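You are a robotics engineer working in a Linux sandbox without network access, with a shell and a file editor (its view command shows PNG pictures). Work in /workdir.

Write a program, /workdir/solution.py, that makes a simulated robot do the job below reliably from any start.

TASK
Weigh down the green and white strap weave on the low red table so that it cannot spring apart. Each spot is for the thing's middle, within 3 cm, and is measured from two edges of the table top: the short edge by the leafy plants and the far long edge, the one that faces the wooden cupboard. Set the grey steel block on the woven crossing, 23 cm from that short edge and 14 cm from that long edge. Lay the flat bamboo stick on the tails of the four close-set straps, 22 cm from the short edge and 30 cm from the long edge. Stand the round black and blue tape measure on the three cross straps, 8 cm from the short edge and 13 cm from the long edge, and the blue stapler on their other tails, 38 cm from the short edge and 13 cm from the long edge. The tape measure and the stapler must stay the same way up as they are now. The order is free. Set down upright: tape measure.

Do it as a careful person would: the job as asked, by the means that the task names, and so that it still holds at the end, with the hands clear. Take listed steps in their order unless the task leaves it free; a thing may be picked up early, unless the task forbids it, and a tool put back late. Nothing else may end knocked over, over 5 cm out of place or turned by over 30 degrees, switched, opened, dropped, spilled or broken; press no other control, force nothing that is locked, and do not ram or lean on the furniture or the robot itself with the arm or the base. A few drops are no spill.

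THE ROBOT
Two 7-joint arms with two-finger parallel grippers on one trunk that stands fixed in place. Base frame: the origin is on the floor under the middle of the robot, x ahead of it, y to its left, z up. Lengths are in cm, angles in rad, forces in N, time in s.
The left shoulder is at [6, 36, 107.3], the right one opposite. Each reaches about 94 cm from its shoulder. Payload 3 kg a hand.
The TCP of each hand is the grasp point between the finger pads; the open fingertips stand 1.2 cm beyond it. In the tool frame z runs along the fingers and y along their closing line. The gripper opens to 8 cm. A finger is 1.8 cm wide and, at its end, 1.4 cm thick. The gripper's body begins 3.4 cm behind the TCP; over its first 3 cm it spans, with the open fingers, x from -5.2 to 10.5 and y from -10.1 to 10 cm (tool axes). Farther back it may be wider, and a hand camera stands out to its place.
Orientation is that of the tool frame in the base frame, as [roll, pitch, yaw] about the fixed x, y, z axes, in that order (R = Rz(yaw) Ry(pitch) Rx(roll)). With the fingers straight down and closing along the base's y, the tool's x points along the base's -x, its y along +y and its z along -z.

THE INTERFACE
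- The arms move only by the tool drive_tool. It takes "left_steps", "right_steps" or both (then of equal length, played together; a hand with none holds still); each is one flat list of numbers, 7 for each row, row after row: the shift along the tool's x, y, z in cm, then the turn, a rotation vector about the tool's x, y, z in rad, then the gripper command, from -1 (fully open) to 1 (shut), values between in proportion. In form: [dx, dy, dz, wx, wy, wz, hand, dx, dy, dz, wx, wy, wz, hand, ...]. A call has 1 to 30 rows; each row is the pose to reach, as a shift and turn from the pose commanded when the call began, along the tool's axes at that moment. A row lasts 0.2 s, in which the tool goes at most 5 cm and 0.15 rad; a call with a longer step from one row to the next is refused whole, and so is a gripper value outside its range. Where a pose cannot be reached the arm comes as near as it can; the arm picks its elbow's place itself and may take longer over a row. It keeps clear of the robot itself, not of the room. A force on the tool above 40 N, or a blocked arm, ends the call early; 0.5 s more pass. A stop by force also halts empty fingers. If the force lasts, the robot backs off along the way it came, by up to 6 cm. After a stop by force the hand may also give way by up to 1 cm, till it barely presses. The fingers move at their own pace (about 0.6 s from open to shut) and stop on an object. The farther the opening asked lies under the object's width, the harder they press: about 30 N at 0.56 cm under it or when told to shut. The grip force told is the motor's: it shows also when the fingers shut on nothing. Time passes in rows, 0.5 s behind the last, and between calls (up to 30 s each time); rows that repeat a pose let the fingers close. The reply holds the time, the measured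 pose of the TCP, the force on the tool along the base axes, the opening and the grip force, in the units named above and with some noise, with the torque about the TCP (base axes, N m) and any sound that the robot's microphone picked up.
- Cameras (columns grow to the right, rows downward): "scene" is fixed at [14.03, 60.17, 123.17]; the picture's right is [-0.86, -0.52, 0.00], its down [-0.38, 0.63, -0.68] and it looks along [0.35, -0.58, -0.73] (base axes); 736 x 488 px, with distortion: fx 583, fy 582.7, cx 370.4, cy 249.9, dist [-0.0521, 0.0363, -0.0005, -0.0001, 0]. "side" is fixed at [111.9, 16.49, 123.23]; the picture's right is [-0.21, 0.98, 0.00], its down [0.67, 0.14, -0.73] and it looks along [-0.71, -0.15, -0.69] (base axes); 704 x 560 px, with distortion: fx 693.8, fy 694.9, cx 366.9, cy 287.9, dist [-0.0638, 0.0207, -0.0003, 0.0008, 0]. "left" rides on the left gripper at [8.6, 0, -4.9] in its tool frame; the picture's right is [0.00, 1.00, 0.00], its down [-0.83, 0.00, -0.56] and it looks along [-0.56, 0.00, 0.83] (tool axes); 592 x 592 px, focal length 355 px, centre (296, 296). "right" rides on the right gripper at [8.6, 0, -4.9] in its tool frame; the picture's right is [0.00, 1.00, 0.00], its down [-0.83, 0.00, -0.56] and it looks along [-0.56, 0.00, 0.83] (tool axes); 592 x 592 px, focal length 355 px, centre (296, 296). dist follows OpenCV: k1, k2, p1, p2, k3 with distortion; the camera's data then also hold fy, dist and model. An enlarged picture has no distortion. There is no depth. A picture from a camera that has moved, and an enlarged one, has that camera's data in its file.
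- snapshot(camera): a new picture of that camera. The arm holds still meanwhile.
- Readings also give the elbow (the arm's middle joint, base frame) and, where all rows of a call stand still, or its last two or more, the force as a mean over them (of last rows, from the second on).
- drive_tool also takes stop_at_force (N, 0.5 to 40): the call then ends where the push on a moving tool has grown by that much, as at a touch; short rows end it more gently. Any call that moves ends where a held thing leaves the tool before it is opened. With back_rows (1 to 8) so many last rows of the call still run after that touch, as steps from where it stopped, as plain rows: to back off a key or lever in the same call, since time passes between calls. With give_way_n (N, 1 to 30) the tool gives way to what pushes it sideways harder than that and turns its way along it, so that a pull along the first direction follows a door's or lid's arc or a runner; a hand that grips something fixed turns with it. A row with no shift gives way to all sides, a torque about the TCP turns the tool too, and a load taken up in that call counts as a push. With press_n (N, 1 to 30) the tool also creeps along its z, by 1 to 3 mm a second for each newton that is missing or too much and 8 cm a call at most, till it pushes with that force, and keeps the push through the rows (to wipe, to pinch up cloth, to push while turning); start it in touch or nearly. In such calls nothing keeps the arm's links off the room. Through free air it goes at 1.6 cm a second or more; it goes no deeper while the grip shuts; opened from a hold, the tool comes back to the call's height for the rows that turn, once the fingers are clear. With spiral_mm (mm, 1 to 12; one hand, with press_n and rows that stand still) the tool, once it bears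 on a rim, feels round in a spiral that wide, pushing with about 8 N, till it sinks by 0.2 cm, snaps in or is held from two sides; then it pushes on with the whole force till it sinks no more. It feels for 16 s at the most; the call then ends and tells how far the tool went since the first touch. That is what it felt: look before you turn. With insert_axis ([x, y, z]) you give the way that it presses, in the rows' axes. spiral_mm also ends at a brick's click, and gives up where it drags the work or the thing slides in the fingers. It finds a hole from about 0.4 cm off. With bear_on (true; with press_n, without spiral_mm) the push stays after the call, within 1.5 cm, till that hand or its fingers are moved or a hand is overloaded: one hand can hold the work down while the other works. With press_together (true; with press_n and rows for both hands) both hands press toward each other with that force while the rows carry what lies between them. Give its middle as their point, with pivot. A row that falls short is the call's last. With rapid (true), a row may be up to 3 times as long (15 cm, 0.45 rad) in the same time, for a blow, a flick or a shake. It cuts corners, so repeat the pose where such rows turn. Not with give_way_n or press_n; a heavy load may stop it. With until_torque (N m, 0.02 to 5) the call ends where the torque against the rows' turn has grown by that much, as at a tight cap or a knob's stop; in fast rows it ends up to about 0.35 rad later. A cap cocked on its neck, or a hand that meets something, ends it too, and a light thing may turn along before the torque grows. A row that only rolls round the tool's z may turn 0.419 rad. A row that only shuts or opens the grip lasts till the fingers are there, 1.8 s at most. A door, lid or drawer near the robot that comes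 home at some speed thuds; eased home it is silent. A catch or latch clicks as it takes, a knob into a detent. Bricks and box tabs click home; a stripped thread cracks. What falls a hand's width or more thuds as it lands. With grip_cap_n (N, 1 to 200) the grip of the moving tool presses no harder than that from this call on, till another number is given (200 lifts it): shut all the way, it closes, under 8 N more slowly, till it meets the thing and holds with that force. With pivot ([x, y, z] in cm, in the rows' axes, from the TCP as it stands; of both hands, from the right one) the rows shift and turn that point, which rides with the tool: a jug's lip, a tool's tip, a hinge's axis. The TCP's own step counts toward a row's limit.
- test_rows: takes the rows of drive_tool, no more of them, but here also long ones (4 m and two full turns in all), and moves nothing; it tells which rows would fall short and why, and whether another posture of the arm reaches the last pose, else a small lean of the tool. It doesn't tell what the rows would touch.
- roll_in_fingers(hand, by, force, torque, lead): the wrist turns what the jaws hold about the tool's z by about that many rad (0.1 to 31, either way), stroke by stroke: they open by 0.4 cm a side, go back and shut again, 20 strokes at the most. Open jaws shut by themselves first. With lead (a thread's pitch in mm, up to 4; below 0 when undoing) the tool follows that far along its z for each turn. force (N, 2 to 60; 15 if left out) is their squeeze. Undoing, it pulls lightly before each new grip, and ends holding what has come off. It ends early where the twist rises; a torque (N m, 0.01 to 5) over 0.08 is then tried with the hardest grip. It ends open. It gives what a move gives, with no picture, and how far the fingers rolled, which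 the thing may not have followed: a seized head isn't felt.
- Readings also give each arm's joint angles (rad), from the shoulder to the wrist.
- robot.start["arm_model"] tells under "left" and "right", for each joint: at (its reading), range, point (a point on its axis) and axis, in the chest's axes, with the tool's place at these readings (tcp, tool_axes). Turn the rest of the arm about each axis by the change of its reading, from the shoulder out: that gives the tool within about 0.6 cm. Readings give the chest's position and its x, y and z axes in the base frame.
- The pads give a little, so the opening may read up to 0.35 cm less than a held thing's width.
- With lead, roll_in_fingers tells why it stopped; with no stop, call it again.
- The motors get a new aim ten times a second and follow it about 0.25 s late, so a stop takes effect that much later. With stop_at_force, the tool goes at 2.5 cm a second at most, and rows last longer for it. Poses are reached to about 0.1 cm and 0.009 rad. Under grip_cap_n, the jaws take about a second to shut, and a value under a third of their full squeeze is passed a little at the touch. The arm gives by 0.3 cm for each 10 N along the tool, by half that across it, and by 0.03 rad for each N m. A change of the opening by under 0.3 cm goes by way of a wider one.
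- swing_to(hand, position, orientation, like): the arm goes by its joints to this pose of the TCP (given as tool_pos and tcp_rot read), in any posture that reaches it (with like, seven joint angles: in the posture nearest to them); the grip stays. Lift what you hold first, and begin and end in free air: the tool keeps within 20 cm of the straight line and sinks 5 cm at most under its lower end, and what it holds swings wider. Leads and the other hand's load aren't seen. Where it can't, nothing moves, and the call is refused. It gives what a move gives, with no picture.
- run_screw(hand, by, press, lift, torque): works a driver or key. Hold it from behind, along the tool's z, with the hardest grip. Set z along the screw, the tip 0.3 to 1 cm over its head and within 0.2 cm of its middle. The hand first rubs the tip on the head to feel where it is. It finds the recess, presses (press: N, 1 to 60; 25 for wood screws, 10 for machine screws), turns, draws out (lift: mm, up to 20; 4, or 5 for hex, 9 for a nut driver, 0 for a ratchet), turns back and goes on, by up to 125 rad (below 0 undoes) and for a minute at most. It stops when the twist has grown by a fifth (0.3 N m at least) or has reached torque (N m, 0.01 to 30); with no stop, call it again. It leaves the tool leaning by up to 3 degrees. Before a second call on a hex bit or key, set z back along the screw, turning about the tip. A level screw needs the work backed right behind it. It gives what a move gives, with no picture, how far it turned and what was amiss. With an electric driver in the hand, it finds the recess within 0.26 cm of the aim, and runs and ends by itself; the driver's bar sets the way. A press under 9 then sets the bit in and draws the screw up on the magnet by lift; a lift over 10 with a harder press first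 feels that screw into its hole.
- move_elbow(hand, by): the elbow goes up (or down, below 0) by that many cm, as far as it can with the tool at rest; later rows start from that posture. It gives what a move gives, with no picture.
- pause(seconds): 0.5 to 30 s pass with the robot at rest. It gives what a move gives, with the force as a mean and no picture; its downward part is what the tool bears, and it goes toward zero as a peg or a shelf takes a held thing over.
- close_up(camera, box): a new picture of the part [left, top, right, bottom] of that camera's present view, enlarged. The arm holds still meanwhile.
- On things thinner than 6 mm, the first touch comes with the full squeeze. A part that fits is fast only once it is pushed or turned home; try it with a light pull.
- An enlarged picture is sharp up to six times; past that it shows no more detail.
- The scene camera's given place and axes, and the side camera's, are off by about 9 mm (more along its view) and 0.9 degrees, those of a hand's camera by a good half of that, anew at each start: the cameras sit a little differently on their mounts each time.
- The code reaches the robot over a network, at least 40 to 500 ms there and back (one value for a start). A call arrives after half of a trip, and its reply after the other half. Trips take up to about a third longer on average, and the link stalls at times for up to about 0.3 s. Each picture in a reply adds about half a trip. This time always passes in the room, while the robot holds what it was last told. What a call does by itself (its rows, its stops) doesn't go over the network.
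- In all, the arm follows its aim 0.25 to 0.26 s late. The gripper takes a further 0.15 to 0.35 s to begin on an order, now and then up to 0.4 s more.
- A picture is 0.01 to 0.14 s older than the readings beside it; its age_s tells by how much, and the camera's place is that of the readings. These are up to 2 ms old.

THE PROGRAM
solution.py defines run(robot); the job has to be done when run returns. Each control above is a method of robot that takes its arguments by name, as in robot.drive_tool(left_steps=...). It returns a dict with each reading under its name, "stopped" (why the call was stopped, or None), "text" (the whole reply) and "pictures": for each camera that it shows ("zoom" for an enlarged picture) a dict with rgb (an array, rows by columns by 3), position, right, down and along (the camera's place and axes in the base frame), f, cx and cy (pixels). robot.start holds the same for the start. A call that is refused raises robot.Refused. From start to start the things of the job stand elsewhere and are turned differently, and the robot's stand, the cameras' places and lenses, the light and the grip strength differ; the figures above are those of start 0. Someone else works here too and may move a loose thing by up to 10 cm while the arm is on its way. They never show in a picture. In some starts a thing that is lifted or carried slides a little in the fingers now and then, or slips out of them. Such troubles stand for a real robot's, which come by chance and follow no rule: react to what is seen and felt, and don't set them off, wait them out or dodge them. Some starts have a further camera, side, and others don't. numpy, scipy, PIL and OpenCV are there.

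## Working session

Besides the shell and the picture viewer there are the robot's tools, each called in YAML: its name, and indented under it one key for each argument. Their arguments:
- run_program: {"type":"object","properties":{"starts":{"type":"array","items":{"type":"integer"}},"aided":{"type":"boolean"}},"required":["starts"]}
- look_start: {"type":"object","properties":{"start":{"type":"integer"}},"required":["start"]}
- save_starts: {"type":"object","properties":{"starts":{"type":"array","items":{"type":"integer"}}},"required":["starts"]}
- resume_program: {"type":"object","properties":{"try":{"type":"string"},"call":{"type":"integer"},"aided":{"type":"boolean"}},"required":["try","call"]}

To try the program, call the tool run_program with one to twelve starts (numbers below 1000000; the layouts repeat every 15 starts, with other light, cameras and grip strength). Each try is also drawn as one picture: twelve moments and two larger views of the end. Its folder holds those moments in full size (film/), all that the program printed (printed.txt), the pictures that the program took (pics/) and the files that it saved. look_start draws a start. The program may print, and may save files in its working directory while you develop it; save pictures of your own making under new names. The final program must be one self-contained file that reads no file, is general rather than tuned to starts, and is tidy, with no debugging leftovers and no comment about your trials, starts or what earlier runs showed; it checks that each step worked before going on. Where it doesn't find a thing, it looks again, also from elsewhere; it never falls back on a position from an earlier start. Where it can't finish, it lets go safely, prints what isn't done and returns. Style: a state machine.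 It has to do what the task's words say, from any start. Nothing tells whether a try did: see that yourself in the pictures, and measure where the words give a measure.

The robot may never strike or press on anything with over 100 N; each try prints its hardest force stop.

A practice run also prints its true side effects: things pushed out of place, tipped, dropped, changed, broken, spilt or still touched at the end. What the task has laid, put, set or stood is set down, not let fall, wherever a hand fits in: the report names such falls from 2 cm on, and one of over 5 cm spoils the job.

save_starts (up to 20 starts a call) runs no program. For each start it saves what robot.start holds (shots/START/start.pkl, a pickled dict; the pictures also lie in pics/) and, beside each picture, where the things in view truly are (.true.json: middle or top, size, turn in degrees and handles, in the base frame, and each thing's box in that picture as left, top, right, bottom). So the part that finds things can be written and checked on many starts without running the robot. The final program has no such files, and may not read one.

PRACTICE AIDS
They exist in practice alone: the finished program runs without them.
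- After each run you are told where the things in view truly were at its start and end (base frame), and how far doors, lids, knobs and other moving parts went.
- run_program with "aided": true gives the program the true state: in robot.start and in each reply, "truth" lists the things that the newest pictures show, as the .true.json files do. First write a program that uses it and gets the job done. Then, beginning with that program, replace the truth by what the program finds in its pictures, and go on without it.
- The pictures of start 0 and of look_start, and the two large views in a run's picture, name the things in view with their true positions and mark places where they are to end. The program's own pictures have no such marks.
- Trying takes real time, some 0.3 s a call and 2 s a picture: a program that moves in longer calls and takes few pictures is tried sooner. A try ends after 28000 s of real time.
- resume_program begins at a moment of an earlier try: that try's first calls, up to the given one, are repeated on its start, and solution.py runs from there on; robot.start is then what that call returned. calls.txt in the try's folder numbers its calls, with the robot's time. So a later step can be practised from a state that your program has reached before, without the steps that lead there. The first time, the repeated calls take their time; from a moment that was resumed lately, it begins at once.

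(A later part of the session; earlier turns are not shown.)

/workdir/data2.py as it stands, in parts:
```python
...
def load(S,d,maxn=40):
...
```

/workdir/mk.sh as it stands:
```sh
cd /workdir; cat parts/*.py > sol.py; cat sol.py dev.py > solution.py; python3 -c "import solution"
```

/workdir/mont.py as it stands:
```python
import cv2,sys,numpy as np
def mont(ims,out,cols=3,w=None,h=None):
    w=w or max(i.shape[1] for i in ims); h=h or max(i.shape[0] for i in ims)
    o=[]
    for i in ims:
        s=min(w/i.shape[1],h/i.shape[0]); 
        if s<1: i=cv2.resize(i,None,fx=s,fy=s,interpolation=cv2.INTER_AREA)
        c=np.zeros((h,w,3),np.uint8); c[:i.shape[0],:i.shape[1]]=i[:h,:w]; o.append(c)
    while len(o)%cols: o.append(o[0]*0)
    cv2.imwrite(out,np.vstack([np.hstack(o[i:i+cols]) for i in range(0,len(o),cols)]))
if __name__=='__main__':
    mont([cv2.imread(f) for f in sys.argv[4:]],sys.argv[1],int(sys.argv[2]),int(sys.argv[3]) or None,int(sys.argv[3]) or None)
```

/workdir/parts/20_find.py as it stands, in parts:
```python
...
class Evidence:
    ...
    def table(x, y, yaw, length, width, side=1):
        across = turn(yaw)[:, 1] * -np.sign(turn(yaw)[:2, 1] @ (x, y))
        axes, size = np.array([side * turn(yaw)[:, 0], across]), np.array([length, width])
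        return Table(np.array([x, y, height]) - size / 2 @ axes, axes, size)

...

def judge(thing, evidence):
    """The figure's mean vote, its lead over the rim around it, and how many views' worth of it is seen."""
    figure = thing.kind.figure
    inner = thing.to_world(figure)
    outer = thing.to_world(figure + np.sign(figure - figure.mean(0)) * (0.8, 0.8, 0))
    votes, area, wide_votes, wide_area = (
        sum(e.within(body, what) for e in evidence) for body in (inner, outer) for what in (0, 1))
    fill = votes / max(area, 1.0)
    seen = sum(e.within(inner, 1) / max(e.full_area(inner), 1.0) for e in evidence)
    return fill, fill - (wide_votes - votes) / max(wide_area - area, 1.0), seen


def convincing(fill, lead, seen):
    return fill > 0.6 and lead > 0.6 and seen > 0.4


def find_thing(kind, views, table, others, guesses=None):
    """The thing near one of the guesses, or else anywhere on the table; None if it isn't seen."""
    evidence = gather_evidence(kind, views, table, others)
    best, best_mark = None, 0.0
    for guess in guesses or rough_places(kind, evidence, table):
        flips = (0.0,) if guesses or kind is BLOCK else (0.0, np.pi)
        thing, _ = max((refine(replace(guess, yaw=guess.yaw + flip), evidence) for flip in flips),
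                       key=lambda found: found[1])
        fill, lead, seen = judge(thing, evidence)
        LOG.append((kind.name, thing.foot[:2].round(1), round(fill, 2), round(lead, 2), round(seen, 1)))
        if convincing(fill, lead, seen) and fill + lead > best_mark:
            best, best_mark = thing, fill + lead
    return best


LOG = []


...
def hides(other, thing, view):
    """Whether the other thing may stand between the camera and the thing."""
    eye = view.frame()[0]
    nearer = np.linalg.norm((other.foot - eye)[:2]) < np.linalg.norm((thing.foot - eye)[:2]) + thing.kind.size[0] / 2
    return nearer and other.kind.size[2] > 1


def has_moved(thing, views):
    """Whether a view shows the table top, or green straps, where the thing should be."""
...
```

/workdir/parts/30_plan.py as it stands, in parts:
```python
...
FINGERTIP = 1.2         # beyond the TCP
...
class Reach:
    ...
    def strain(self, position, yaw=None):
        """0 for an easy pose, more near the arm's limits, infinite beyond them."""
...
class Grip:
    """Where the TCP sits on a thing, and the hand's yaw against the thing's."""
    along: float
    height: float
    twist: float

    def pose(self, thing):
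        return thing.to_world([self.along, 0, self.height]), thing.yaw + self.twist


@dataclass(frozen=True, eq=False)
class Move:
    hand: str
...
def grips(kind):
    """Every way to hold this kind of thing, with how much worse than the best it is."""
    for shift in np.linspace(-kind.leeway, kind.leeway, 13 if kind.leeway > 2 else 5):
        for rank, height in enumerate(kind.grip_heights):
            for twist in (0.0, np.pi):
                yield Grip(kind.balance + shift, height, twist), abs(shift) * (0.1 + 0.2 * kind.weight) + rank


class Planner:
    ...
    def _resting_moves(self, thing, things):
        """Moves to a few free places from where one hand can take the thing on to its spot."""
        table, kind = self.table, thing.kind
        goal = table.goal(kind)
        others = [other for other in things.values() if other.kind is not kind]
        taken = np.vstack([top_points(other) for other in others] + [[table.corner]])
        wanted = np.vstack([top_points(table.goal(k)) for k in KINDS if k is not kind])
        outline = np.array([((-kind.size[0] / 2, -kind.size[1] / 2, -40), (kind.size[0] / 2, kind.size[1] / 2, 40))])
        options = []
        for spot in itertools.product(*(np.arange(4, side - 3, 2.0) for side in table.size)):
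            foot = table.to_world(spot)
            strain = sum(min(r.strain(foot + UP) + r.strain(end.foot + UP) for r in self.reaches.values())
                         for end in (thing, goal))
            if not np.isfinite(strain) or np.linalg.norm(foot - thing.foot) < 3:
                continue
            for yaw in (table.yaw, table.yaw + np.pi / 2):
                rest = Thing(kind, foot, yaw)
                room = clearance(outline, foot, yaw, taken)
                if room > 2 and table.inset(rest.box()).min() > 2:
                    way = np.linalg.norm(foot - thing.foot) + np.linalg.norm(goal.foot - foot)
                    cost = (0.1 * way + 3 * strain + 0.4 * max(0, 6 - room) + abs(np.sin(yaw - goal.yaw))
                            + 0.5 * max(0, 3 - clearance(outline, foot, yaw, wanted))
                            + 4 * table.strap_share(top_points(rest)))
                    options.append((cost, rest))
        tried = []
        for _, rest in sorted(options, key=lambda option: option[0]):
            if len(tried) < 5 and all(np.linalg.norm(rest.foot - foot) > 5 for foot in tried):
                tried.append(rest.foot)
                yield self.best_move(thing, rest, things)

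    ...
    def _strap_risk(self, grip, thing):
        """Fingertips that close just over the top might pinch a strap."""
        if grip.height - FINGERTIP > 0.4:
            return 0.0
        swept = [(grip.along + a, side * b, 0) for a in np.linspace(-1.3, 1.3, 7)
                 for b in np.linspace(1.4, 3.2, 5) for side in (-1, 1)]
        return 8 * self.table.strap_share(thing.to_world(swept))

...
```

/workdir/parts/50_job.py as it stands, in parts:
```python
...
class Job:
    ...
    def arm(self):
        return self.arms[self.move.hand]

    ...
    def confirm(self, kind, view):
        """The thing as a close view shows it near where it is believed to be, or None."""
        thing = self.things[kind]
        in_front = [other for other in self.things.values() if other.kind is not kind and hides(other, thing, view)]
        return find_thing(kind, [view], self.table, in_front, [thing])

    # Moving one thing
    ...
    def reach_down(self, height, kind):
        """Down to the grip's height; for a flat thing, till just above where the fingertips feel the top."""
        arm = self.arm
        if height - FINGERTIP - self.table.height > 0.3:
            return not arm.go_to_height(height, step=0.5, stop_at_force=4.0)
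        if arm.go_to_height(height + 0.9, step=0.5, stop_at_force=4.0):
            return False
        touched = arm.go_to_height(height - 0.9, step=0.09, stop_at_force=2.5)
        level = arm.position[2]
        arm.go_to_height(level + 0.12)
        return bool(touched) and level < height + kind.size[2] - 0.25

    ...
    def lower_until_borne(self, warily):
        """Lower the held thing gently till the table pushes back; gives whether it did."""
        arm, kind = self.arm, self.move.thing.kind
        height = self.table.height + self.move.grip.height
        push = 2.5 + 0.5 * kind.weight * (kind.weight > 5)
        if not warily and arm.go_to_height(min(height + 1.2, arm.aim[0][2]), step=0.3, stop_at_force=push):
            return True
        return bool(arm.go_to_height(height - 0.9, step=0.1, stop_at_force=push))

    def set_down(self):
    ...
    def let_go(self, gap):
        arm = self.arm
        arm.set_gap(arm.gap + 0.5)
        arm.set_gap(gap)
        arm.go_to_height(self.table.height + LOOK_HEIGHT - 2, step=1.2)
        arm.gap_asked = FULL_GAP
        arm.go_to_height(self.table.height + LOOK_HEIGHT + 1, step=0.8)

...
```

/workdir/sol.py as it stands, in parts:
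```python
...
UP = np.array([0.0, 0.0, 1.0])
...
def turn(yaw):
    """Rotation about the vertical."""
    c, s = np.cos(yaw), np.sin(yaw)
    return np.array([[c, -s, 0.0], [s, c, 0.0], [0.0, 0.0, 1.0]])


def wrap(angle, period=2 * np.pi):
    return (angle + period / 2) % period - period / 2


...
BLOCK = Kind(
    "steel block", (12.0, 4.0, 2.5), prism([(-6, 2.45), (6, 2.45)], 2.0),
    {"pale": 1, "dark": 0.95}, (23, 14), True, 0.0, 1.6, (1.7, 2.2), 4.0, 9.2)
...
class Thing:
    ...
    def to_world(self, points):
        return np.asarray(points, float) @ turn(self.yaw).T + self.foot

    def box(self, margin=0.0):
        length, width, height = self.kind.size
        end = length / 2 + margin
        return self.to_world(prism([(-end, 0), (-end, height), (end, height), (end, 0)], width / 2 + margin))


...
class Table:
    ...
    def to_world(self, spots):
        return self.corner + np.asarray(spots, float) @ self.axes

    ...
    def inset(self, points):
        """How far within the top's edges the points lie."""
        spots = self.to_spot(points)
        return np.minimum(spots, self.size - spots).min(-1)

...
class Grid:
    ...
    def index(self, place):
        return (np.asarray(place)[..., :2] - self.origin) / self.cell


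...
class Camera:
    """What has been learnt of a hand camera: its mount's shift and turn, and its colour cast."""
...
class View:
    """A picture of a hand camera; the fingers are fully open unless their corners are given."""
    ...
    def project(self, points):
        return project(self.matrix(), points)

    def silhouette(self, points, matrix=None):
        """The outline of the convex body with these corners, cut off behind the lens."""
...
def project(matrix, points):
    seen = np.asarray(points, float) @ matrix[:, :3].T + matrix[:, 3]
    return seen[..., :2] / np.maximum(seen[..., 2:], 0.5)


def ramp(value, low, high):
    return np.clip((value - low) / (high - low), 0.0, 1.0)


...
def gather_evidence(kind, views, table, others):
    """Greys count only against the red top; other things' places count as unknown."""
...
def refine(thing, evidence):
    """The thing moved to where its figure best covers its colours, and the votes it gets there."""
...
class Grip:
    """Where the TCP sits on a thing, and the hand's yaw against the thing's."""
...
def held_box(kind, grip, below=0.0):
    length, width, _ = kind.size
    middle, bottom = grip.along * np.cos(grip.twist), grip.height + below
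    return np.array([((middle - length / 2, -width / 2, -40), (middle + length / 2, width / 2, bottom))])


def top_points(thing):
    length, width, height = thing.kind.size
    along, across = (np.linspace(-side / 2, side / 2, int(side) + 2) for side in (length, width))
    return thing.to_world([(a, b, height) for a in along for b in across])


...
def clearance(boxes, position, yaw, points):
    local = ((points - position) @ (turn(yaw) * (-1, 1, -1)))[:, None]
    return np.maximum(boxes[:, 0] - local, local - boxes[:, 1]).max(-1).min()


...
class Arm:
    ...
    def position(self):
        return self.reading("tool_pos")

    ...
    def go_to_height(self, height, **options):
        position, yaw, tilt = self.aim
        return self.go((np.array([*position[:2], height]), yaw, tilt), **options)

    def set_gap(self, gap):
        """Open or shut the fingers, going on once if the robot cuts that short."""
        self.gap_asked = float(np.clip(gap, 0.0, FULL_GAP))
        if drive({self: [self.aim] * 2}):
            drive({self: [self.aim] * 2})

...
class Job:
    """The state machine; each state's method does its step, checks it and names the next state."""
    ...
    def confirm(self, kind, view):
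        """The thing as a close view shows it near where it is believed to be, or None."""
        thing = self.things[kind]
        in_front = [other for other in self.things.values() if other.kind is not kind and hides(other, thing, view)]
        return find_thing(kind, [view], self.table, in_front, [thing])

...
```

View /workdir/my/a.png

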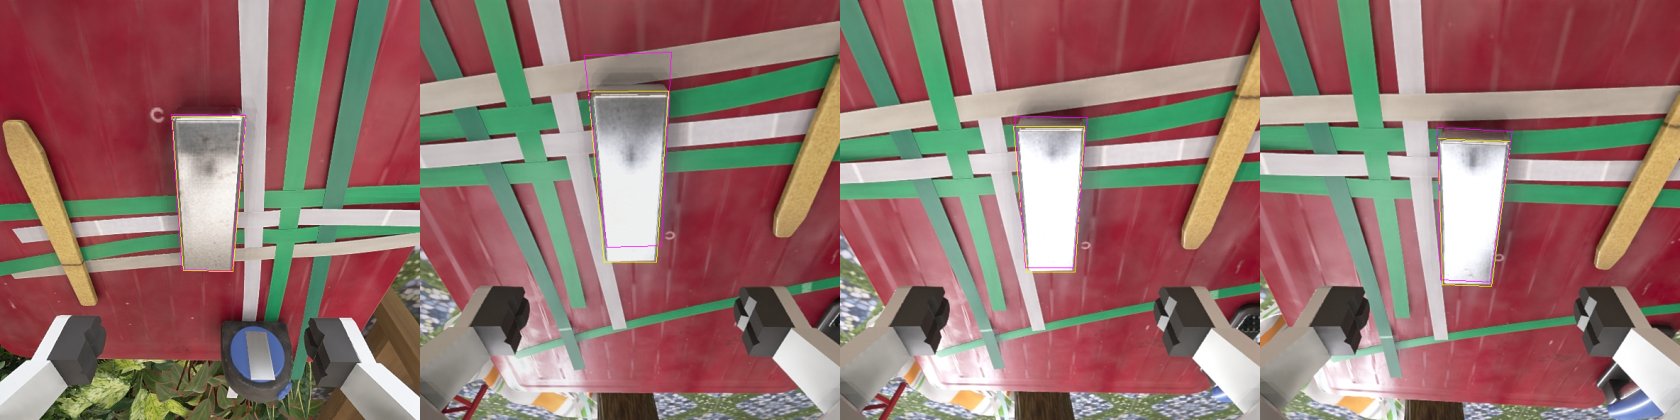

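```bash
cd /workdir && cat > bd.py <<'E'
# collect open-hand pictures with the block's truth
import os,sys,glob,pickle,re,numpy as np,sol as S,data2
def collect(d):
    tb,first=data2.load(S,d,8); cams={c:v.camera for n,c,v,T in first}
    sh={n:(c,r) for c,r,n in pickle.load(open(d+'/shots.pkl','rb'))}
    st=None; out=[]; k=0; T={}
    for l in open(d+'/log.txt'):
        if l.startswith('=='): st=l.split()[1]; k=0; continue
        if l.startswith('   move'): name=next(k.name for k in S.KINDS if k.name in l)
        if ' snapshot ' in l and st in('approach','inspect','find','survey'):
            n=int(l.split()[0]); c,r=sh[n]; k+=1
            T=dict(T); T.update({data2.N[t['name']]:(t['centre'],t['yaw']) for t in r['truth'] if t['name'] in data2.N})
            s=dict(pic=r['pictures'][c],mount=cams[c].mount,whites=cams[c].whites)
            if st in('find','survey') and k>1: out[-1]['shots'].append(s); out[-1]['T']=T
            elif k==1: out.append(dict(d=d,n=n,st=st,name=name if st in('approach','inspect') else None,table=(tb.corner,tb.axes,tb.size),shots=[s],T=T))
    return out
def get(d):
    f='cache/'+os.path.basename(d)+'_open.pkl'
    if not os.path.exists(f): pickle.dump(collect(d),open(f,'wb'))
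    return pickle.load(open(f,'rb'))
def build(h):
    tb=S.Table(*h['table']); views=[S.View(S.Camera(s['mount'],list(s['whites'])),s['pic']) for s in h['shots']]
    return tb,views,{getattr(S,k):S.Thing(getattr(S,k),np.array([*c[:2],tb.height]),np.radians(y)) for k,(c,y) in h['T'].items()}
E
python3 - <<'E'
def rep(a,b):
    global s
    assert s.count(a)==1,a
    s=s.replace(a,b)
p='/workdir/parts/20_find.py'; s=open(p).read()
rep('''def judge(thing, evidence):''','''def snap_to_edges(thing, evidence):
    """The block moved to where its top's outline parts steel from other shades; colour alone takes in pale straps."""
    half = np.array([*thing.kind.figure[:, :2].max(0), 0.0])
    rim = [(sign * axis, (sign * axis + share * np.cross(UP, axis)) * half) for axis in np.eye(3)[:2]
           for sign in (-1, 1) for share in np.linspace(-0.85, 0.85, 14)]
    outward, rim = np.array(rim).transpose(1, 0, 2) + [[0 * UP], [thing.kind.figure[0, 2] * UP]]
    shades = [np.log(cv2.GaussianBlur(e.view.rgb, (0, 0), 0.7) + np.float32(20)) for e in evidence]

    def sample(image, pixels):
        return cv2.remap(image, pixels.astype(np.float32), None, cv2.INTER_LINEAR)

    def contrast(trial, shifts):
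        inner, outer = (trial.to_world(shifts[:, None] + rim + side * outward) for side in (-0.25, 0.2))
        total = 0
        for e, shade in zip(evidence, shades):
            within, beyond = e.view.project(inner), e.view.project(outer)
            step = np.abs(sample(shade, within) - sample(shade, beyond)).max(-1)
            total = total + (sample(e.votes, within) * 0.5 + sample(e.weight, within) * ramp(step, 0.03, 0.4)).mean(1)
        return total

    shifts = np.array(list(itertools.product(np.arange(-2.6, 2.65, 0.1), np.arange(-1.2, 1.25, 0.1), [0.0])))
    trials = [replace(thing, yaw=thing.yaw + swing) for swing in np.arange(-0.12, 0.13, 0.02)]
    scores = np.array([contrast(trial, shifts) for trial in trials])
    i, j = np.unravel_index(scores.argmax(), scores.shape)
    return replace(trials[i], foot=trials[i].to_world(shifts[j]))


def judge(thing, evidence):''')
rep('''        fill, lead, seen = judge(thing, evidence)
        LOG''','''        if kind is BLOCK and SNAP:
            thing = snap_to_edges(thing, evidence)
        fill, lead, seen = judge(thing, evidence)
        LOG''')
rep("LOG = []","LOG = []\nSNAP = True")
open(p,'w').write(s)
E
sh mk.sh; cat > t_blk.py <<'E'
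import bd,sol as S,numpy as np,glob,sys,time
from dataclasses import replace
from multiprocessing import Pool
def one(d):
    out=[]; rng=np.random.default_rng(0)
    for h in bd.get(d):
        if h['st'] in('approach','inspect') and h['name']!='steel block': continue
        tb,views,T=bd.build(h); t=T[S.BLOCK]; others=[o for k,o in T.items() if k is not S.BLOCK]
        g=replace(t,foot=t.foot+[*rng.normal(0,.4,2),0],yaw=t.yaw+rng.normal(0,.03)); e=[]
        for S.SNAP in (False,True):
            if h['name']: f=S.find_thing(S.BLOCK,views,tb,[o for o in others if S.hides(o,t,views[0])],[g])
            else: f=S.find_thing(S.BLOCK,views[-4:],tb,[o for o in others if o.kind is not S.STICK])
            e+=[*((f.foot-t.foot)@S.turn(t.yaw))[:2],np.degrees(S.wrap(f.yaw-t.yaw,np.pi))] if f else [np.nan]*3
        out.append((h['name'] is not None,d[5:],h['n'],np.array(e)))
    return out
if __name__=='__main__':
  R=sum(Pool(2).map(one,[x for a in sys.argv[1:] for x in sorted(glob.glob(a))]),[])
  for close in (True,False):
    r=[x for x in R if x[0]==close]; E=np.array([x[3] for x in r]); print('close' if close else 'far',len(r),'missing',np.isnan(E[:,[0,3]]).sum(0))
    print(' std',np.nanstd(E,0).round(2),'\n max',np.nanmax(abs(E),0).round(2))
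    for x in r:
        if not (abs(x[3])<(.6,.45,4)*2).all(): print('  ',x[1],x[2],x[3].round(1))
E
time python3 t_blk.py 'runs/008*' 'runs/01[123]*'
```

```text
close 112 missing [1 1]
 std [0.21 0.16 0.77 0.09 0.09 0.61] 
 max [1.84 1.41 3.4  0.33 0.38 1.94]
   008_start11 51 [ 0.2 -0.7  0.   0.1  0.2  1.2]
   013_start57 103 [nan nan nan nan nan nan]
   013_start57 108 [-1.8  0.1  0.6 -0.   0.1  0.6]
   013_start57 194 [-0.1 -1.4  3.4 -0.1 -0.2 -0. ]
far 91 missing [7 8]
 std [0.09 0.05 0.46 0.08 0.09 0.61] 
 max [0.37 0.17 1.47 0.23 0.4  1.48]
   008_start12 2 [nan nan nan nan nan nan]
   008_start12 93 [nan nan nan nan nan nan]
   011_start12 2 [nan nan nan nan nan nan]
   011_start12 131 [nan nan nan nan nan nan]
   012_start42 2 [nan nan nan nan nan nan]
   013_start42 2 [nan nan nan nan nan nan]
   013_start51 181 [-0.   0.   1.2  nan  nan  nan]
   013_start57 2 [nan nan nan nan nan nan]
real	3m44.709s
user	6m55.573s
sys	0m8.400s
```

```bash
cd /workdir && python3 - <<'E'
p='/workdir/parts/20_find.py'; s=open(p).read()
s=s.replace('''    return replace(trials[i], foot=trials[i].to_world(shifts[j]))''','''    LOG.append(("edge", round(float(scores.max()), 2)))
    return replace(trials[i], foot=trials[i].to_world(shifts[j]))''')
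open(p,'w').write(s)
E
sh mk.sh; cat > t_blk2.py <<'E'
import bd,sol as S,numpy as np,glob,sys,time,pickle
from dataclasses import replace
from multiprocessing import Pool
def one(d):
    out=[]; rng=np.random.default_rng(0)
    for h in bd.get(d):
        if h['st'] in('approach','inspect') and h['name']!='steel block': continue
        tb,views,T=bd.build(h); t=T[S.BLOCK]; others=[o for k,o in T.items() if k is not S.BLOCK]
        g=replace(t,foot=t.foot+[*rng.normal(0,.4,2),0],yaw=t.yaw+rng.normal(0,.03)); S.LOG.clear()
        if h['name']:
            a=rng.uniform(0,7); S.find_thing(S.BLOCK,views,tb,[o for o in others if S.hides(o,t,views[0])],[g,replace(g,foot=g.foot+8*S.turn(a)[:,0])])
        else: S.find_thing(S.BLOCK,views[-4:],tb,[o for o in others if o.kind is not S.STICK])
        for e,l in zip(S.LOG[::2],S.LOG[1::2]): out.append((h['name'] is not None,d[5:],h['n'],np.linalg.norm(l[1]-t.foot[:2]),*map(float,l[2:]),e[1]))
    return out
if __name__=='__main__':
  R=sum(Pool(2).map(one,[x for a in sys.argv[1:] for x in sorted(glob.glob(a))]),[]); pickle.dump(R,open('cache/blk2.pkl','wb'))
  for close in (True,False):
   for good in (True,False):
    r=[x for x in R if x[0]==close and (x[3]<.7)==good]; E=np.array([(x[4],x[5],x[6],x[7]/max(x[6],.1)) for x in r]); print('close' if close else 'far',good,len(r))
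    print(np.percentile(E,[0,5,50,95,100],axis=0).round(2).T)
    for x in r:
        if good!=(x[4]>.6 and x[5]>.6 and x[6]>.4) or (not good and x[4]>.6): print('  ',x[1],x[2],np.round(x[3:],2))
E
time python3 t_blk2.py 'runs/008*' 'runs/01[123]*'
```

```text
close True 150
[[0.87 0.89 0.95 0.98 0.99]
 [0.58 0.69 1.42 1.92 1.94]
 [0.7  0.8  1.   1.   1.  ]
 [0.84 1.17 1.44 1.5  1.5 ]]
   012_start42 122 [0.22 0.93 0.58 1.   1.28]
   012_start42 146 [0.1  0.94 0.6  1.   1.26]
close False 74
[[-7.34800e+01 -9.10000e-01 -1.20000e-01  9.42000e+00  3.75463e+03]
 [-1.53916e+03 -1.12000e+00  2.40000e-01  7.47000e+00  3.75566e+03]
 [ 0.00000e+00  0.00000e+00  8.50000e-01  1.00000e+00  1.00000e+00]
 [ 0.00000e+00  0.00000e+00  6.30000e-01  1.48000e+00  4.40000e+00]]
   008_start13 61 [26.43  0.62  0.76  1.    1.07]
   008_start8 95 [1.4  0.78 1.05 0.8  0.49]
   012_start42 75 [ 9.22 64.16 64.56 -0.    0.  ]
   012_start42 127 [23.34  0.79  0.43  1.    0.71]
   012_start47 125 [11.6   0.71  1.03  0.9   0.87]
   012_start51 231 [9.52 0.73 0.73 0.8  0.82]
   012_start51 283 [12.11  0.8   1.39  1.    0.94]
   013_start42 76 [8.61 0.92 3.56 0.   0.  ]
   013_start51 148 [34.24 25.22 14.73 -0.    0.  ]
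   013_start51 154 [ 1.78200e+01  3.75463e+03  3.75566e+03 -0.00000e+00  2.00000e-02]
   013_start51 178 [12.32  0.8   1.35  0.9   0.97]
   013_start57 75 [ 8.51 57.02 57.96 -0.    0.  ]
   013_start57 127 [21.07  0.89  0.9   0.1   0.44]
far True 219
[[0.49 0.87 0.97 0.99 1.  ]
 [0.58 0.63 0.79 1.83 1.88]
 [0.6  1.8  2.   3.8  4.  ]
 [0.97 1.16 1.4  1.48 1.77]]
   008_start12 93 [0.   0.5  0.75 2.   2.49]
   008_start12 93 [0.   0.49 0.71 2.   2.49]
   011_start12 131 [0.1  0.58 0.67 2.   2.56]
   011_start12 131 [0.1  0.58 0.67 2.   2.56]
   011_start12 131 [0.1  0.58 0.67 2.   2.56]
   011_start16 178 [0.   0.97 0.6  2.   2.6 ]
   011_start16 178 [0.   0.97 0.6  2.   2.6 ]
   013_start51 181 [0.1  0.98 0.59 2.   2.64]
   013_start51 181 [0.1  0.98 0.59 2.   2.64]
   013_start61 155 [0.14 0.96 0.58 2.   2.73]
   013_start61 155 [0.14 0.96 0.58 2.   2.73]
far False 54
[[0.06 0.15 0.26 0.84 0.89]
 [0.06 0.22 0.38 0.78 1.56]
 [0.4  0.53 3.7  4.   4.  ]
 [0.29 0.31 0.4  0.92 2.09]]
   008_start12 8 [4.05 0.85 0.68 0.4  0.32]
   008_start14 2 [5.45 0.82 1.46 0.8  1.53]
   011_start12 8 [4.88 0.86 0.64 0.4  0.3 ]
   012_start44 2 [5.81 0.83 1.56 0.8  1.67]
   013_start42 8 [5.28 0.89 0.76 0.4  0.32]
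   013_start51 181 [4.77 0.7  0.12 1.6  1.23]
real	2m18.814s
user	4m25.765s
sys	0m6.364s
```

```bash
cd /workdir && python3 - <<'E'
import bd,sol as S,numpy as np,cv2
from mont import mont
ims=[]
for d,n in (('runs/008_start12',93),('runs/011_start12',2),('runs/012_start44',2)):
    h=[h for h in bd.get(d) if h['n']==n][0]; tb,views,T=bd.build(h); t=T[S.BLOCK]
    for v in views[-4:]:
        c=v.project(t.foot).astype(int); o=v.rgb[...,::-1].copy(); cv2.polylines(o,[np.int32(v.silhouette(t.to_world(S.BLOCK.figure*(1.08,1.2,1))))],True,(0,255,255),1)
        o=cv2.copyMakeBorder(o,400,400,400,400,0); ims.append(cv2.resize(o[c[1]+320:c[1]+480,c[0]+320:c[0]+480],(240,240)))
mont(ims,'my/a.png',5)
E
```

```text
(no output)
```

View /workdir/my/a.png

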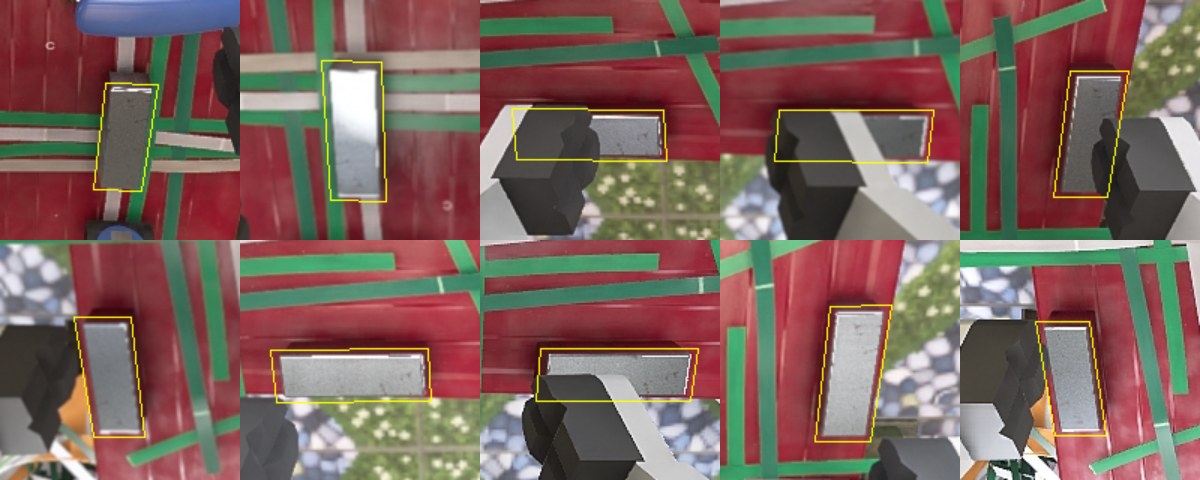

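```bash
cd /workdir && python3 - <<'E'
def rep(a,b):
    global s
    assert s.count(a)==1,a
    s=s.replace(a,b)
p='parts/20_find.py'; s=open(p).read()
rep('''    LOG.append(("edge", round(float(scores.max()), 2)))
''','')
rep(" and SNAP","")
rep("\nSNAP = True","")
rep("lead > 0.6 and seen","lead > 0.5 and seen")
i=s.index('def snap_to_edges'); j=s.index('    shades = ')
s=s[:i]+'''def snap_to_edges(thing, evidence):
    """The block moved to where its top's outline parts steel from other shades; colour alone takes in pale straps."""
    corner = thing.kind.figure.max(0)
    outward = np.repeat([(1, 0, 0), (-1, 0, 0), (0, 1, 0), (0, -1, 0)], 14, axis=0)
    rim = (outward + np.cross(UP, outward) * np.tile(np.linspace(-0.85, 0.85, 14), 4)[:, None] + UP) * corner
'''+s[j:]
rep('''            total = total + (sample(e.votes, within) * 0.5 + sample(e.weight, within) * ramp(step, 0.03, 0.4)).mean(1)
''','''            total += (0.5 * sample(e.votes, within) + sample(e.weight, within) * ramp(step, 0.03, 0.4)).mean(1)
''')
rep("        total = 0\n","        total = np.zeros(len(shifts))\n")
open(p,'w').write(s)
p='parts/50_job.py'; s=open(p).read()
rep('''        return find_thing(kind, [view], self.table, in_front, [thing])
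''','''        seen = find_thing(kind, [view], self.table, in_front, [thing])
        return seen if seen and np.linalg.norm(seen.foot - thing.foot) < kind.size[0] / 2 else None
''')
rep('''        if height - FINGERTIP - self.table.height > 0.3:
            return not arm.go_to_height(height, step=0.5, stop_at_force=4.0)
        if arm.go_to_height(height + 0.9, step=0.5, stop_at_force=4.0):
            return False
        touched = arm.go_to_height(height - 0.9, step=0.09, stop_at_force=2.5)
''','''        if not self.move.grip.skims:
            return not arm.go_to_height(height, step=0.5, stop_at_force=4.0)
        if arm.go_to_height(height + 0.8, step=0.5, stop_at_force=4.0):
            return False
        touched = arm.go_to_height(height - 0.9, step=0.06, stop_at_force=2.5)
''')
rep('''        return bool(arm.go_to_height(height - 0.9, step=0.1, stop_at_force=push))
''','''        return bool(arm.go_to_height(height - 0.9, step=0.06 if self.move.grip.skims else 0.1, stop_at_force=push))
''')
rep('''        arm.set_gap(arm.gap + 0.5)
''','''        if self.move.grip.skims:
            arm.go_to_height(arm.position[2] + 0.15)
        arm.set_gap(arm.gap + 0.5)
''')
open(p,'w').write(s)
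p='parts/30_plan.py'; s=open(p).read()
rep('''    twist: float

''','''    twist: float

    @property
    def skims(self):
        """Whether the fingertips come down to the table top."""
        return self.height - FINGERTIP < 0.4

''')
rep('''        if grip.height - FINGERTIP > 0.4:
''','''        if not grip.skims:
''')
open(p,'w').write(s)
E
sh mk.sh; sed -i 's/for S.SNAP in (False,True)/for _ in (0,)/; s/E\[:,\[0,3\]\]/E[:,0]/; s/(.6,.45,4)\*2/(.6,.45,4)/' t_blk.py; time python3 t_blk.py 'runs/01[23]*'; sed -n '/== set_down/,/== inspect/p' runs/013_start61/log.txt | grep -n "^5[6-9] \|^6[01] " | cut -c1-200; grep "move " runs/013_start61/log.txt | cut -c1-150
```

```text
close 78 missing 1
 std [0.09 0.1  0.6 ] 
 max [0.33 0.38 1.94]
   013_start57 103 [nan nan nan]
far 59 missing 3
 std [0.08 0.1  0.61] 
 max [0.2  0.4  1.41]
   012_start42 2 [nan nan nan]
   013_start42 2 [nan nan nan]
   013_start57 2 [nan nan nan]
12:56 drive_tool r n=1 p=[45.97, -14.02, 57.49] F=[0.5, -0.1, -0.2] gap=1.84 gf=28.1 T=[-0.02, 0.01, 0.05] t=89.8   
13:57 drive_tool r n=1 p=[46.22, -14.2, 57.37] F=[-1.2, 0.1, 0.2] gap=1.84 gf=28.1 T=[-0.01, -0.02, -0.03] t=90.6   
14:58 drive_tool r n=10 p=[46.47, -14.03, 54.37] F=[-0.4, 0.6, -0.2] gap=1.84 gf=28.5 T=[-0.01, -0.01, 0.0] t=93.2 2.5   <stick (46.5, -13.8, 53.3) y89.0 t0 >
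15:59 drive_tool r n=21 p=[46.38, -14.28, 53.5] F=[0.9, 0.3, 0.6] gap=1.84 gf=28.1 T=[-0.01, 0.01, 0.03] t=96.0 2.5 stopped in row 11 (right hand): the force on the tool changed by as much as was aske
16:60 drive_tool r n=2 p=[46.43, -14.24, 53.41] F=[-0.1, -0.7, -0.6] gap=2.34 gf=0.1 T=[-0.02, -0.01, -0.01] t=97.5   
17:61 drive_tool r n=2 p=[46.43, -14.24, 53.41] F=[0.0, 0.4, 0.2] gap=3.94 gf=0.1 T=[-0.02, -0.01, -0.02] t=98.9   
   move tape measure right Grip(along=np.float64(0.0), height=4.5, twist=0.0) [53.17  3.67 51.93] -> [ 62.9 -28.5  51.9] yaw 359 cost 1.71
   move tape measure right Grip(along=np.float64(0.0), height=4.5, twist=0.0) [53.22  3.54 51.93] -> [ 62.9 -28.5  51.9] yaw 359 cost 1.56
   move bamboo stick right Grip(along=np.float64(0.0), height=1.3, twist=0.0) [ 43.93 -28.16  51.93] -> [ 46.2 -14.2  51.9] yaw 89 cost 0.22
   move bamboo stick right Grip(along=np.float64(0.0), height=1.3, twist=0.0) [ 44.02 -28.16  51.93] -> [ 46.2 -14.2  51.9] yaw 89 cost 0.22
   move stapler left Grip(along=np.float64(0.5), height=4.1, twist=3.141592653589793) [38.68 15.82 51.93] -> [44.8 21.9 51.9] yaw 179 cost 0.67
   move stapler left Grip(along=np.float64(0.5), height=4.1, twist=3.141592653589793) [38.76 15.92 51.93] -> [44.8 21.9 51.9] yaw 179 cost 0.67
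   move steel block right Grip(along=np.float64(0.0), height=1.7, twist=0.0) [47.79  8.15 51.93] -> [ 62.2 -13.4  51.9] yaw 89 cost 0.15
   move steel block right Grip(along=np.float64(0.0), height=1.7, twist=0.0) [47.91  8.1  51.93] -> [ 62.2 -13.4  51.9] yaw 89 cost 0.15
   move stapler left Grip(along=np.float64(0.5), height=4.1, twist=3.141592653589793) [44.78 21.92 51.93] -> [63.5  1.5 51.9] yaw 179 cost 0.28
   move stapler left Grip(along=np.float64(0.5), height=4.1, twist=3.141592653589793) [44.77 21.89 51.93] -> [63.5  1.5 51.9] yaw 179 cost 0.28
real	1m24.500s
user	2m36.549s
sys	0m3.801s
```

```bash
cd /workdir && python3 - <<'E'
import bd,sol as S,numpy as np
from dataclasses import replace
h=[h for h in bd.get('runs/013_start57') if h['n']==103][0]; tb,views,T=bd.build(h); t=T[S.BLOCK]; others=[o for k,o in T.items() if k is not S.BLOCK]
rng=np.random.default_rng(1); print(t.foot)
for i in range(8):
    g=replace(t,foot=t.foot+[*rng.normal(0,.4,2),0],yaw=t.yaw+rng.normal(0,.03))
    ev=S.gather_evidence(S.BLOCK,views,tb,[o for o in others if S.hides(o,t,views[0])])
    a,_=S.refine(g,ev); b=S.snap_to_edges(a,ev); c=S.snap_to_edges(g,ev)
    print(*[(np.round(x.foot-t.foot,1)[:2],round(np.degrees(x.yaw-t.yaw))) for x in (g,a,b,c)],np.round(S.judge(b,ev),2))
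E
```

```text
[ 53.5        -10.7         51.97233734]
(array([0.1, 0.3]), 1) (array([-0.1, -1.6]), 0) (array([-0.2, -0. ]), -1) (array([-0.2, -0.1]), -1) [0.95 0.72 1.  ]
(array([-0.5,  0.4]), 1) (array([ 0.7, -1.6]), 9) (array([-0.1, -0.1]), 3) (array([-0.1, -0. ]), 0) [0.93 0.59 1.  ]
(array([-0.2,  0.2]), 1) (array([-0.2, -1.6]), 2) (array([-0.2, -0.1]), 0) (array([-0.1, -0.1]), 1) [0.96 0.71 1.  ]
(array([0.1, 0. ]), 1) (array([-0.1, -1.6]), 0) (array([-0.2, -0. ]), -1) (array([-0.1, -0.1]), 1) [0.95 0.72 1.  ]
(array([-0.3, -0.1]), -1) (array([-0.1, -1.5]), 0) (array([-0.2,  0. ]), 0) (array([-0.1, -0.1]), 0) [0.96 0.79 1.  ]
(array([0.2, 0. ]), -1) (array([-0.2, -1.6]), 2) (array([-0.2, -0.1]), 0) (array([-0.2, -0.1]), -1) [0.96 0.71 1.  ]
(array([-0.3, -0.1]), 0) (array([-0.2, -1.6]), 2) (array([-0.1, -0.1]), -1) (array([-0.1, -0. ]), 0) [0.96 0.72 1.  ]
(array([-0.1,  0.5]), 2) (array([-0.2, -1.6]), 2) (array([-0.2, -0.1]), 0) (array([-0.1, -0.1]), 1) [0.96 0.72 1.  ]
```

```bash
cd /workdir && python3 - <<'E'
def rep(a,b):
    global s
    assert s.count(a)==1,a
    s=s.replace(a,b)
p='parts/20_find.py'; s=open(p).read()
rep('''def snap_to_edges(thing, evidence):
    """The block moved to where its top's outline parts steel from other shades; colour alone takes in pale straps."""
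    corner = thing.kind.figure.max(0)
''','''def snap_to_edges(guesses, evidence):
    """The block, near a guess, where its outline parts steel from other shades; colour alone takes in pale straps."""
    corner = BLOCK.figure.max(0)
''')
rep("[replace(thing, yaw=thing.yaw + swing) for swing in np.arange(-0.12, 0.13, 0.02)]","[replace(guess, yaw=guess.yaw + swing) for guess in guesses for swing in np.arange(-0.12, 0.13, 0.02)]")
rep("thing = snap_to_edges(thing, evidence)","thing = snap_to_edges([guess, thing], evidence)")
open(p,'w').write(s)
E
sh mk.sh; time python3 t_blk.py 'runs/013_start5[17]' 'runs/012_start4[24]'
cat > t_mv.py <<'E'
# a belief that is 2..10 cm off: is the truth found, or an alarm raised?
import bd,sol as S,numpy as np,glob,sys
from dataclasses import replace
from multiprocessing import Pool
def one(d):
    out=[]; rng=np.random.default_rng(0)
    for h in bd.get(d):
        if h['st']!='approach': continue
        tb,views,T=bd.build(h); k=next(k for k in S.KINDS if k.name==h['name']); t=T[k]
        for i in range(4):
            r=rng.uniform(1,10); a=rng.uniform(0,7) if i<3 else t.yaw+np.pi*rng.integers(2)
            g=replace(t,foot=t.foot+r*S.turn(a)[:,0],yaw=t.yaw+rng.normal(0,.25))
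            j=S.Job.__new__(S.Job); j.table=tb; j.things={**T,k:g}
            f=j.confirm(k,views[0]); al=f is None or S.has_moved(g,views)
            e=np.nan if f is None else max(np.linalg.norm(f.foot-t.foot),abs(S.wrap(f.yaw-t.yaw,np.pi))*5)
            out.append((k.name,d[5:],h['n'],round(r,1),al,round(e,1),f and round(np.linalg.norm(f.foot-g.foot),1)))
    return out
if __name__=='__main__':
  R=sum(Pool(2).map(one,[x for a in sys.argv[1:] for x in sorted(glob.glob(a))]),[])
  print(len(R),'alarms',sum(x[4] for x in R),'found',sum(not x[4] and x[5]<.6 for x in R))
  for x in R:
    if not x[4] and x[5]>=.6: print(*x)
E
time python3 t_mv.py 'runs/013*'
```

```text
close 30 missing 0
 std [0.09 0.1  0.58] 
 max [0.22 0.21 1.76]
far 14 missing 2
 std [0.08 0.12 0.76] 
 max [0.19 0.4  1.23]
   013_start57 2 [nan nan nan]
   012_start42 2 [nan nan nan]
252 alarms 187 found 60
bamboo stick 013_start54 71 2.2 False 1.2 1.0
bamboo stick 013_start55 102 4.5 False 3.1 1.4
tape measure 013_start60 11 1.1 False 0.7 1.0
tape measure 013_start61 11 1.1 False 0.8 1.0
bamboo stick 013_start61 40 2.1 False 2.9 0.8
real	0m39.509s
user	1m9.304s
sys	0m1.025s

real	0m45.015s
user	1m19.163s
sys	0m2.438s
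```

```bash
cd /workdir && cat > t_rnd.py <<'E'
import sol as S,numpy as np,sys,t_plan
from multiprocessing import Pool
BOX={S.BLOCK:((-20,20),(7,28)),S.STICK:((-21,2),(-25,-7)),S.TAPE:((-15,-1),(-1,17)),S.STAPLER:((-19,2),(3,24))}
def one(seed):
    rng=np.random.default_rng(seed); c=(rng.choice([45,50,55,60]),rng.choice([-5,0,5])); tb=t_plan.mk(c)
    while True:
        T={k:S.Thing(k,np.array([c[0]+rng.uniform(*b[0]),c[1]+rng.uniform(*b[1]),52.]),np.radians(90+(seed%3==0)*rng.uniform(-40,40))) for k,b in BOX.items()}
        ok=all(tb.inset(t.box()).min()>-1 and t.foot[0]>29.5 for t in T.values())
        if ok and all(S.clearance(S.held_box(k,S.Grip(0,0,0),9),t.foot,t.yaw,np.vstack([S.top_points(o) for o in T.values() if o is not t]))>1.3 for k,t in T.items()): break
    return seed,c,{k.name[:4]:(*t.foot[:2].round().astype(int).tolist(),round(np.degrees(t.yaw))) for k,t in T.items()},t_plan.sim(tb,T)
R=Pool(2).map(one,range(int(sys.argv[1]),int(sys.argv[2])),1)
print(len(R),'ok',sum(r[3][0] for r in R),'cpu',np.percentile([r[3][1] for r in R],[50,90,100]),'high routes',sum(r[3][2]>5 for r in R))
for r in R:
    if not r[3][0] or r[3][2]>5 or r[3][1]>60: print(r[0],*map(int,r[1]),r[2],r[3][:2],*r[3][3])
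E
time timeout 560 python3 t_rnd.py 0 60
```

```text
real	9m20.024s
user	0m0.889s
sys	0m0.158s
```

```bash
cd /workdir && pkill -f t_rnd; python3 - <<'E'
s=open('t_rnd.py').read()
i=s.index('R=Pool')
s=s[:i]+'''if __name__=='__main__':
  for r in Pool(2).imap_unordered(one,range(int(sys.argv[1]),int(sys.argv[2]))): print(r[0],*map(int,r[1]),r[2],r[3][:3],*r[3][3],flush=True)
'''
open('t_rnd.py','w').write(s)
E
export OMP_NUM_THREADS=1 OPENBLAS_NUM_THREADS=1; (timeout 1500 python3 t_rnd.py 0 60 > my/rnd.txt 2>&1 &); sleep 420; wc -l my/rnd.txt; sed 's/np.float64//g' my/rnd.txt | grep -o "^[0-9]* \|(True[^ ]* [0-9.]*\|(False[^ ]* [0-9.]*" | tr '\n' ' ' | sed 's/(True,//g'
```

```text
54 my/rnd.txt
0   0.4 1   0.6 3   2.9 2   3.2 5   0.4 4   0.7 6   2.0 8   0.6 9   0.5 10   2.3 11   0.9 12   3.0 13   2.4 14   1.0 15   1.6 16   2.7 17   0.7 18   1.5 19   1.6 20   1.2 21   1.3 22   28.1 23   1.0 24   0.8 25   0.8 26   0.8 27   1.3 28   0.5 29  (False, 260.3 30   1.0 31   0.9 32   16.5 33   3.0 34   1.6 35   0.7 36   0.9 37   3.0 38   0.5 39   17.4 40   1.2 41   0.8 42   1.1 43   0.6 44   3.9 45   2.7 46   1.6 47   0.8 48   1.6 49   3.6 50   3.5 51   1.4 52   2.6 53   2.1 54   0.7 
```

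```bash
cd /workdir && sleep 60; grep "False" my/rnd.txt | sed 's/np.float64//g'; grep -E "z(5|6|7|8|9)," my/rnd.txt | wc -l; python3 - <<'E'
import sol as S,numpy as np,t_rnd,t_plan
t_plan.sim=lambda *a:None
print(t_rnd.one(7))
E
tail -7 my/rnd.txt | cut -c1-150
```

```text
29 60 -5 {'stee': (74, 15, 90), 'bamb': (58, -22, 90), 'tape': (58, 11, 90), 'stap': (51, 4, 90)} (False, 260.3, (4.200000000000005)) stick:r,a0.0,c0.2,z4,L11 measu:r,a0.0,c3.5,z4,L41 stapl:l,a0.5,c1.3,z4,L19
7 60 0 {'stee': (76, 23, 90), 'bamb': (46, -9, 90), 'tape': (56, 13, 90), 'stap': (47, 9, 90)} (False, 518.9, (4.200000000000005)) stick:r,a0.0,c0.2,z4,L6 measu:r,a0.0,c1.0,z4,L39 stapl:l,a0.5,c0.9,z4,L22
0
(7, (np.int64(60), np.int64(0)), {'stee': (76, 23, 90), 'bamb': (46, -9, 90), 'tape': (56, 13, 90), 'stap': (47, 9, 90)}, None)
51 50 5 {'stee': (32, 13, 64), 'bamb': (43, -12, 101), 'tape': (39, 12, 55), 'stap': (50, 17, 81)} (True, 1.4, np.float64(4.2000000000000055)) measu:r
52 60 0 {'stee': (54, 18, 90), 'bamb': (46, -22, 90), 'tape': (52, 4, 90), 'stap': (60, 15, 90)} (True, 2.6, np.float64(4.2000000000000055)) measu:r,a
53 60 -5 {'stee': (69, 9, 90), 'bamb': (41, -18, 90), 'tape': (55, 12, 90), 'stap': (47, 4, 90)} (True, 2.1, np.float64(4.2000000000000055)) measu:r,a
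54 50 -5 {'stee': (37, 18, 81), 'bamb': (48, -13, 67), 'tape': (44, 6, 116), 'stap': (33, -1, 73)} (True, 0.7, np.float64(4.2000000000000055)) measu:r
7 60 0 {'stee': (76, 23, 90), 'bamb': (46, -9, 90), 'tape': (56, 13, 90), 'stap': (47, 9, 90)} (False, 518.9, np.float64(4.200000000000005)) stick:r,a
56 50 5 {'stee': (33, 30, 90), 'bamb': (37, -16, 90), 'tape': (45, 10, 90), 'stap': (39, 13, 90)} (True, 1.4, np.float64(4.2000000000000055)) block:l,
57 45 5 {'stee': (44, 30, 77), 'bamb': (33, -17, 84), 'tape': (40, 9, 77), 'stap': (30, 18, 126)} (True, 0.6, np.float64(4.2000000000000055)) measu:r,
```

```bash
cd /workdir && pkill -f t_rnd; python3 - <<'E'
def rep(a,b):
    global s
    assert s.count(a)==1,a
    s=s.replace(a,b)
p='parts/30_plan.py'; s=open(p).read()
rep('''        options = []
        for spot''','''        holds = [[(reach, min(reach.strain(grip.pose(end)[0]) for grip, _ in grips(kind)))
                  for reach in self.reaches.values()] for end in (thing, goal)]
        options = []
        for spot''')
rep('''            strain = sum(min(r.strain(foot + UP) + r.strain(end.foot + UP) for r in self.reaches.values())
                         for end in (thing, goal))
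''','''            strain = sum(min(reach.strain(foot + UP) + there for reach, there in hold) for hold in holds)
''')
open(p,'w').write(s)
E
sh mk.sh; export OMP_NUM_THREADS=1 OPENBLAS_NUM_THREADS=1; (timeout 500 python3 t_plan.py > my/plan.txt &) ; timeout 400 python3 - <<'E'
import t_rnd
for s in (29,7): print(t_rnd.one(s)[3],flush=True)
E
sleep 20; cat my/plan.txt
```

```text
(True, 4.9, np.float64(4.2000000000000055), ['stapl:l,a0.5,c1.3,z4,L19', 'stick:r,a0.0,c0.2,z4,L11', 'measu:r,a0.0,c1.0,z4,L43', 'block*:l,a0.0,c2.0,z4,L24', 'block:r,a0.0,c0.1,z4,L34'])
(True, 3.4, np.float64(4.2000000000000055), ['measu:r,a0.0,c1.0,z4,L39', 'stapl:l,a0.5,c0.9,z4,L22', 'stick:l,a0.0,c0.1,z4,L6', 'block*:l,a0.0,c0.9,z4,L28', 'block:r,a0.0,c0.2,z4,L30'])
```

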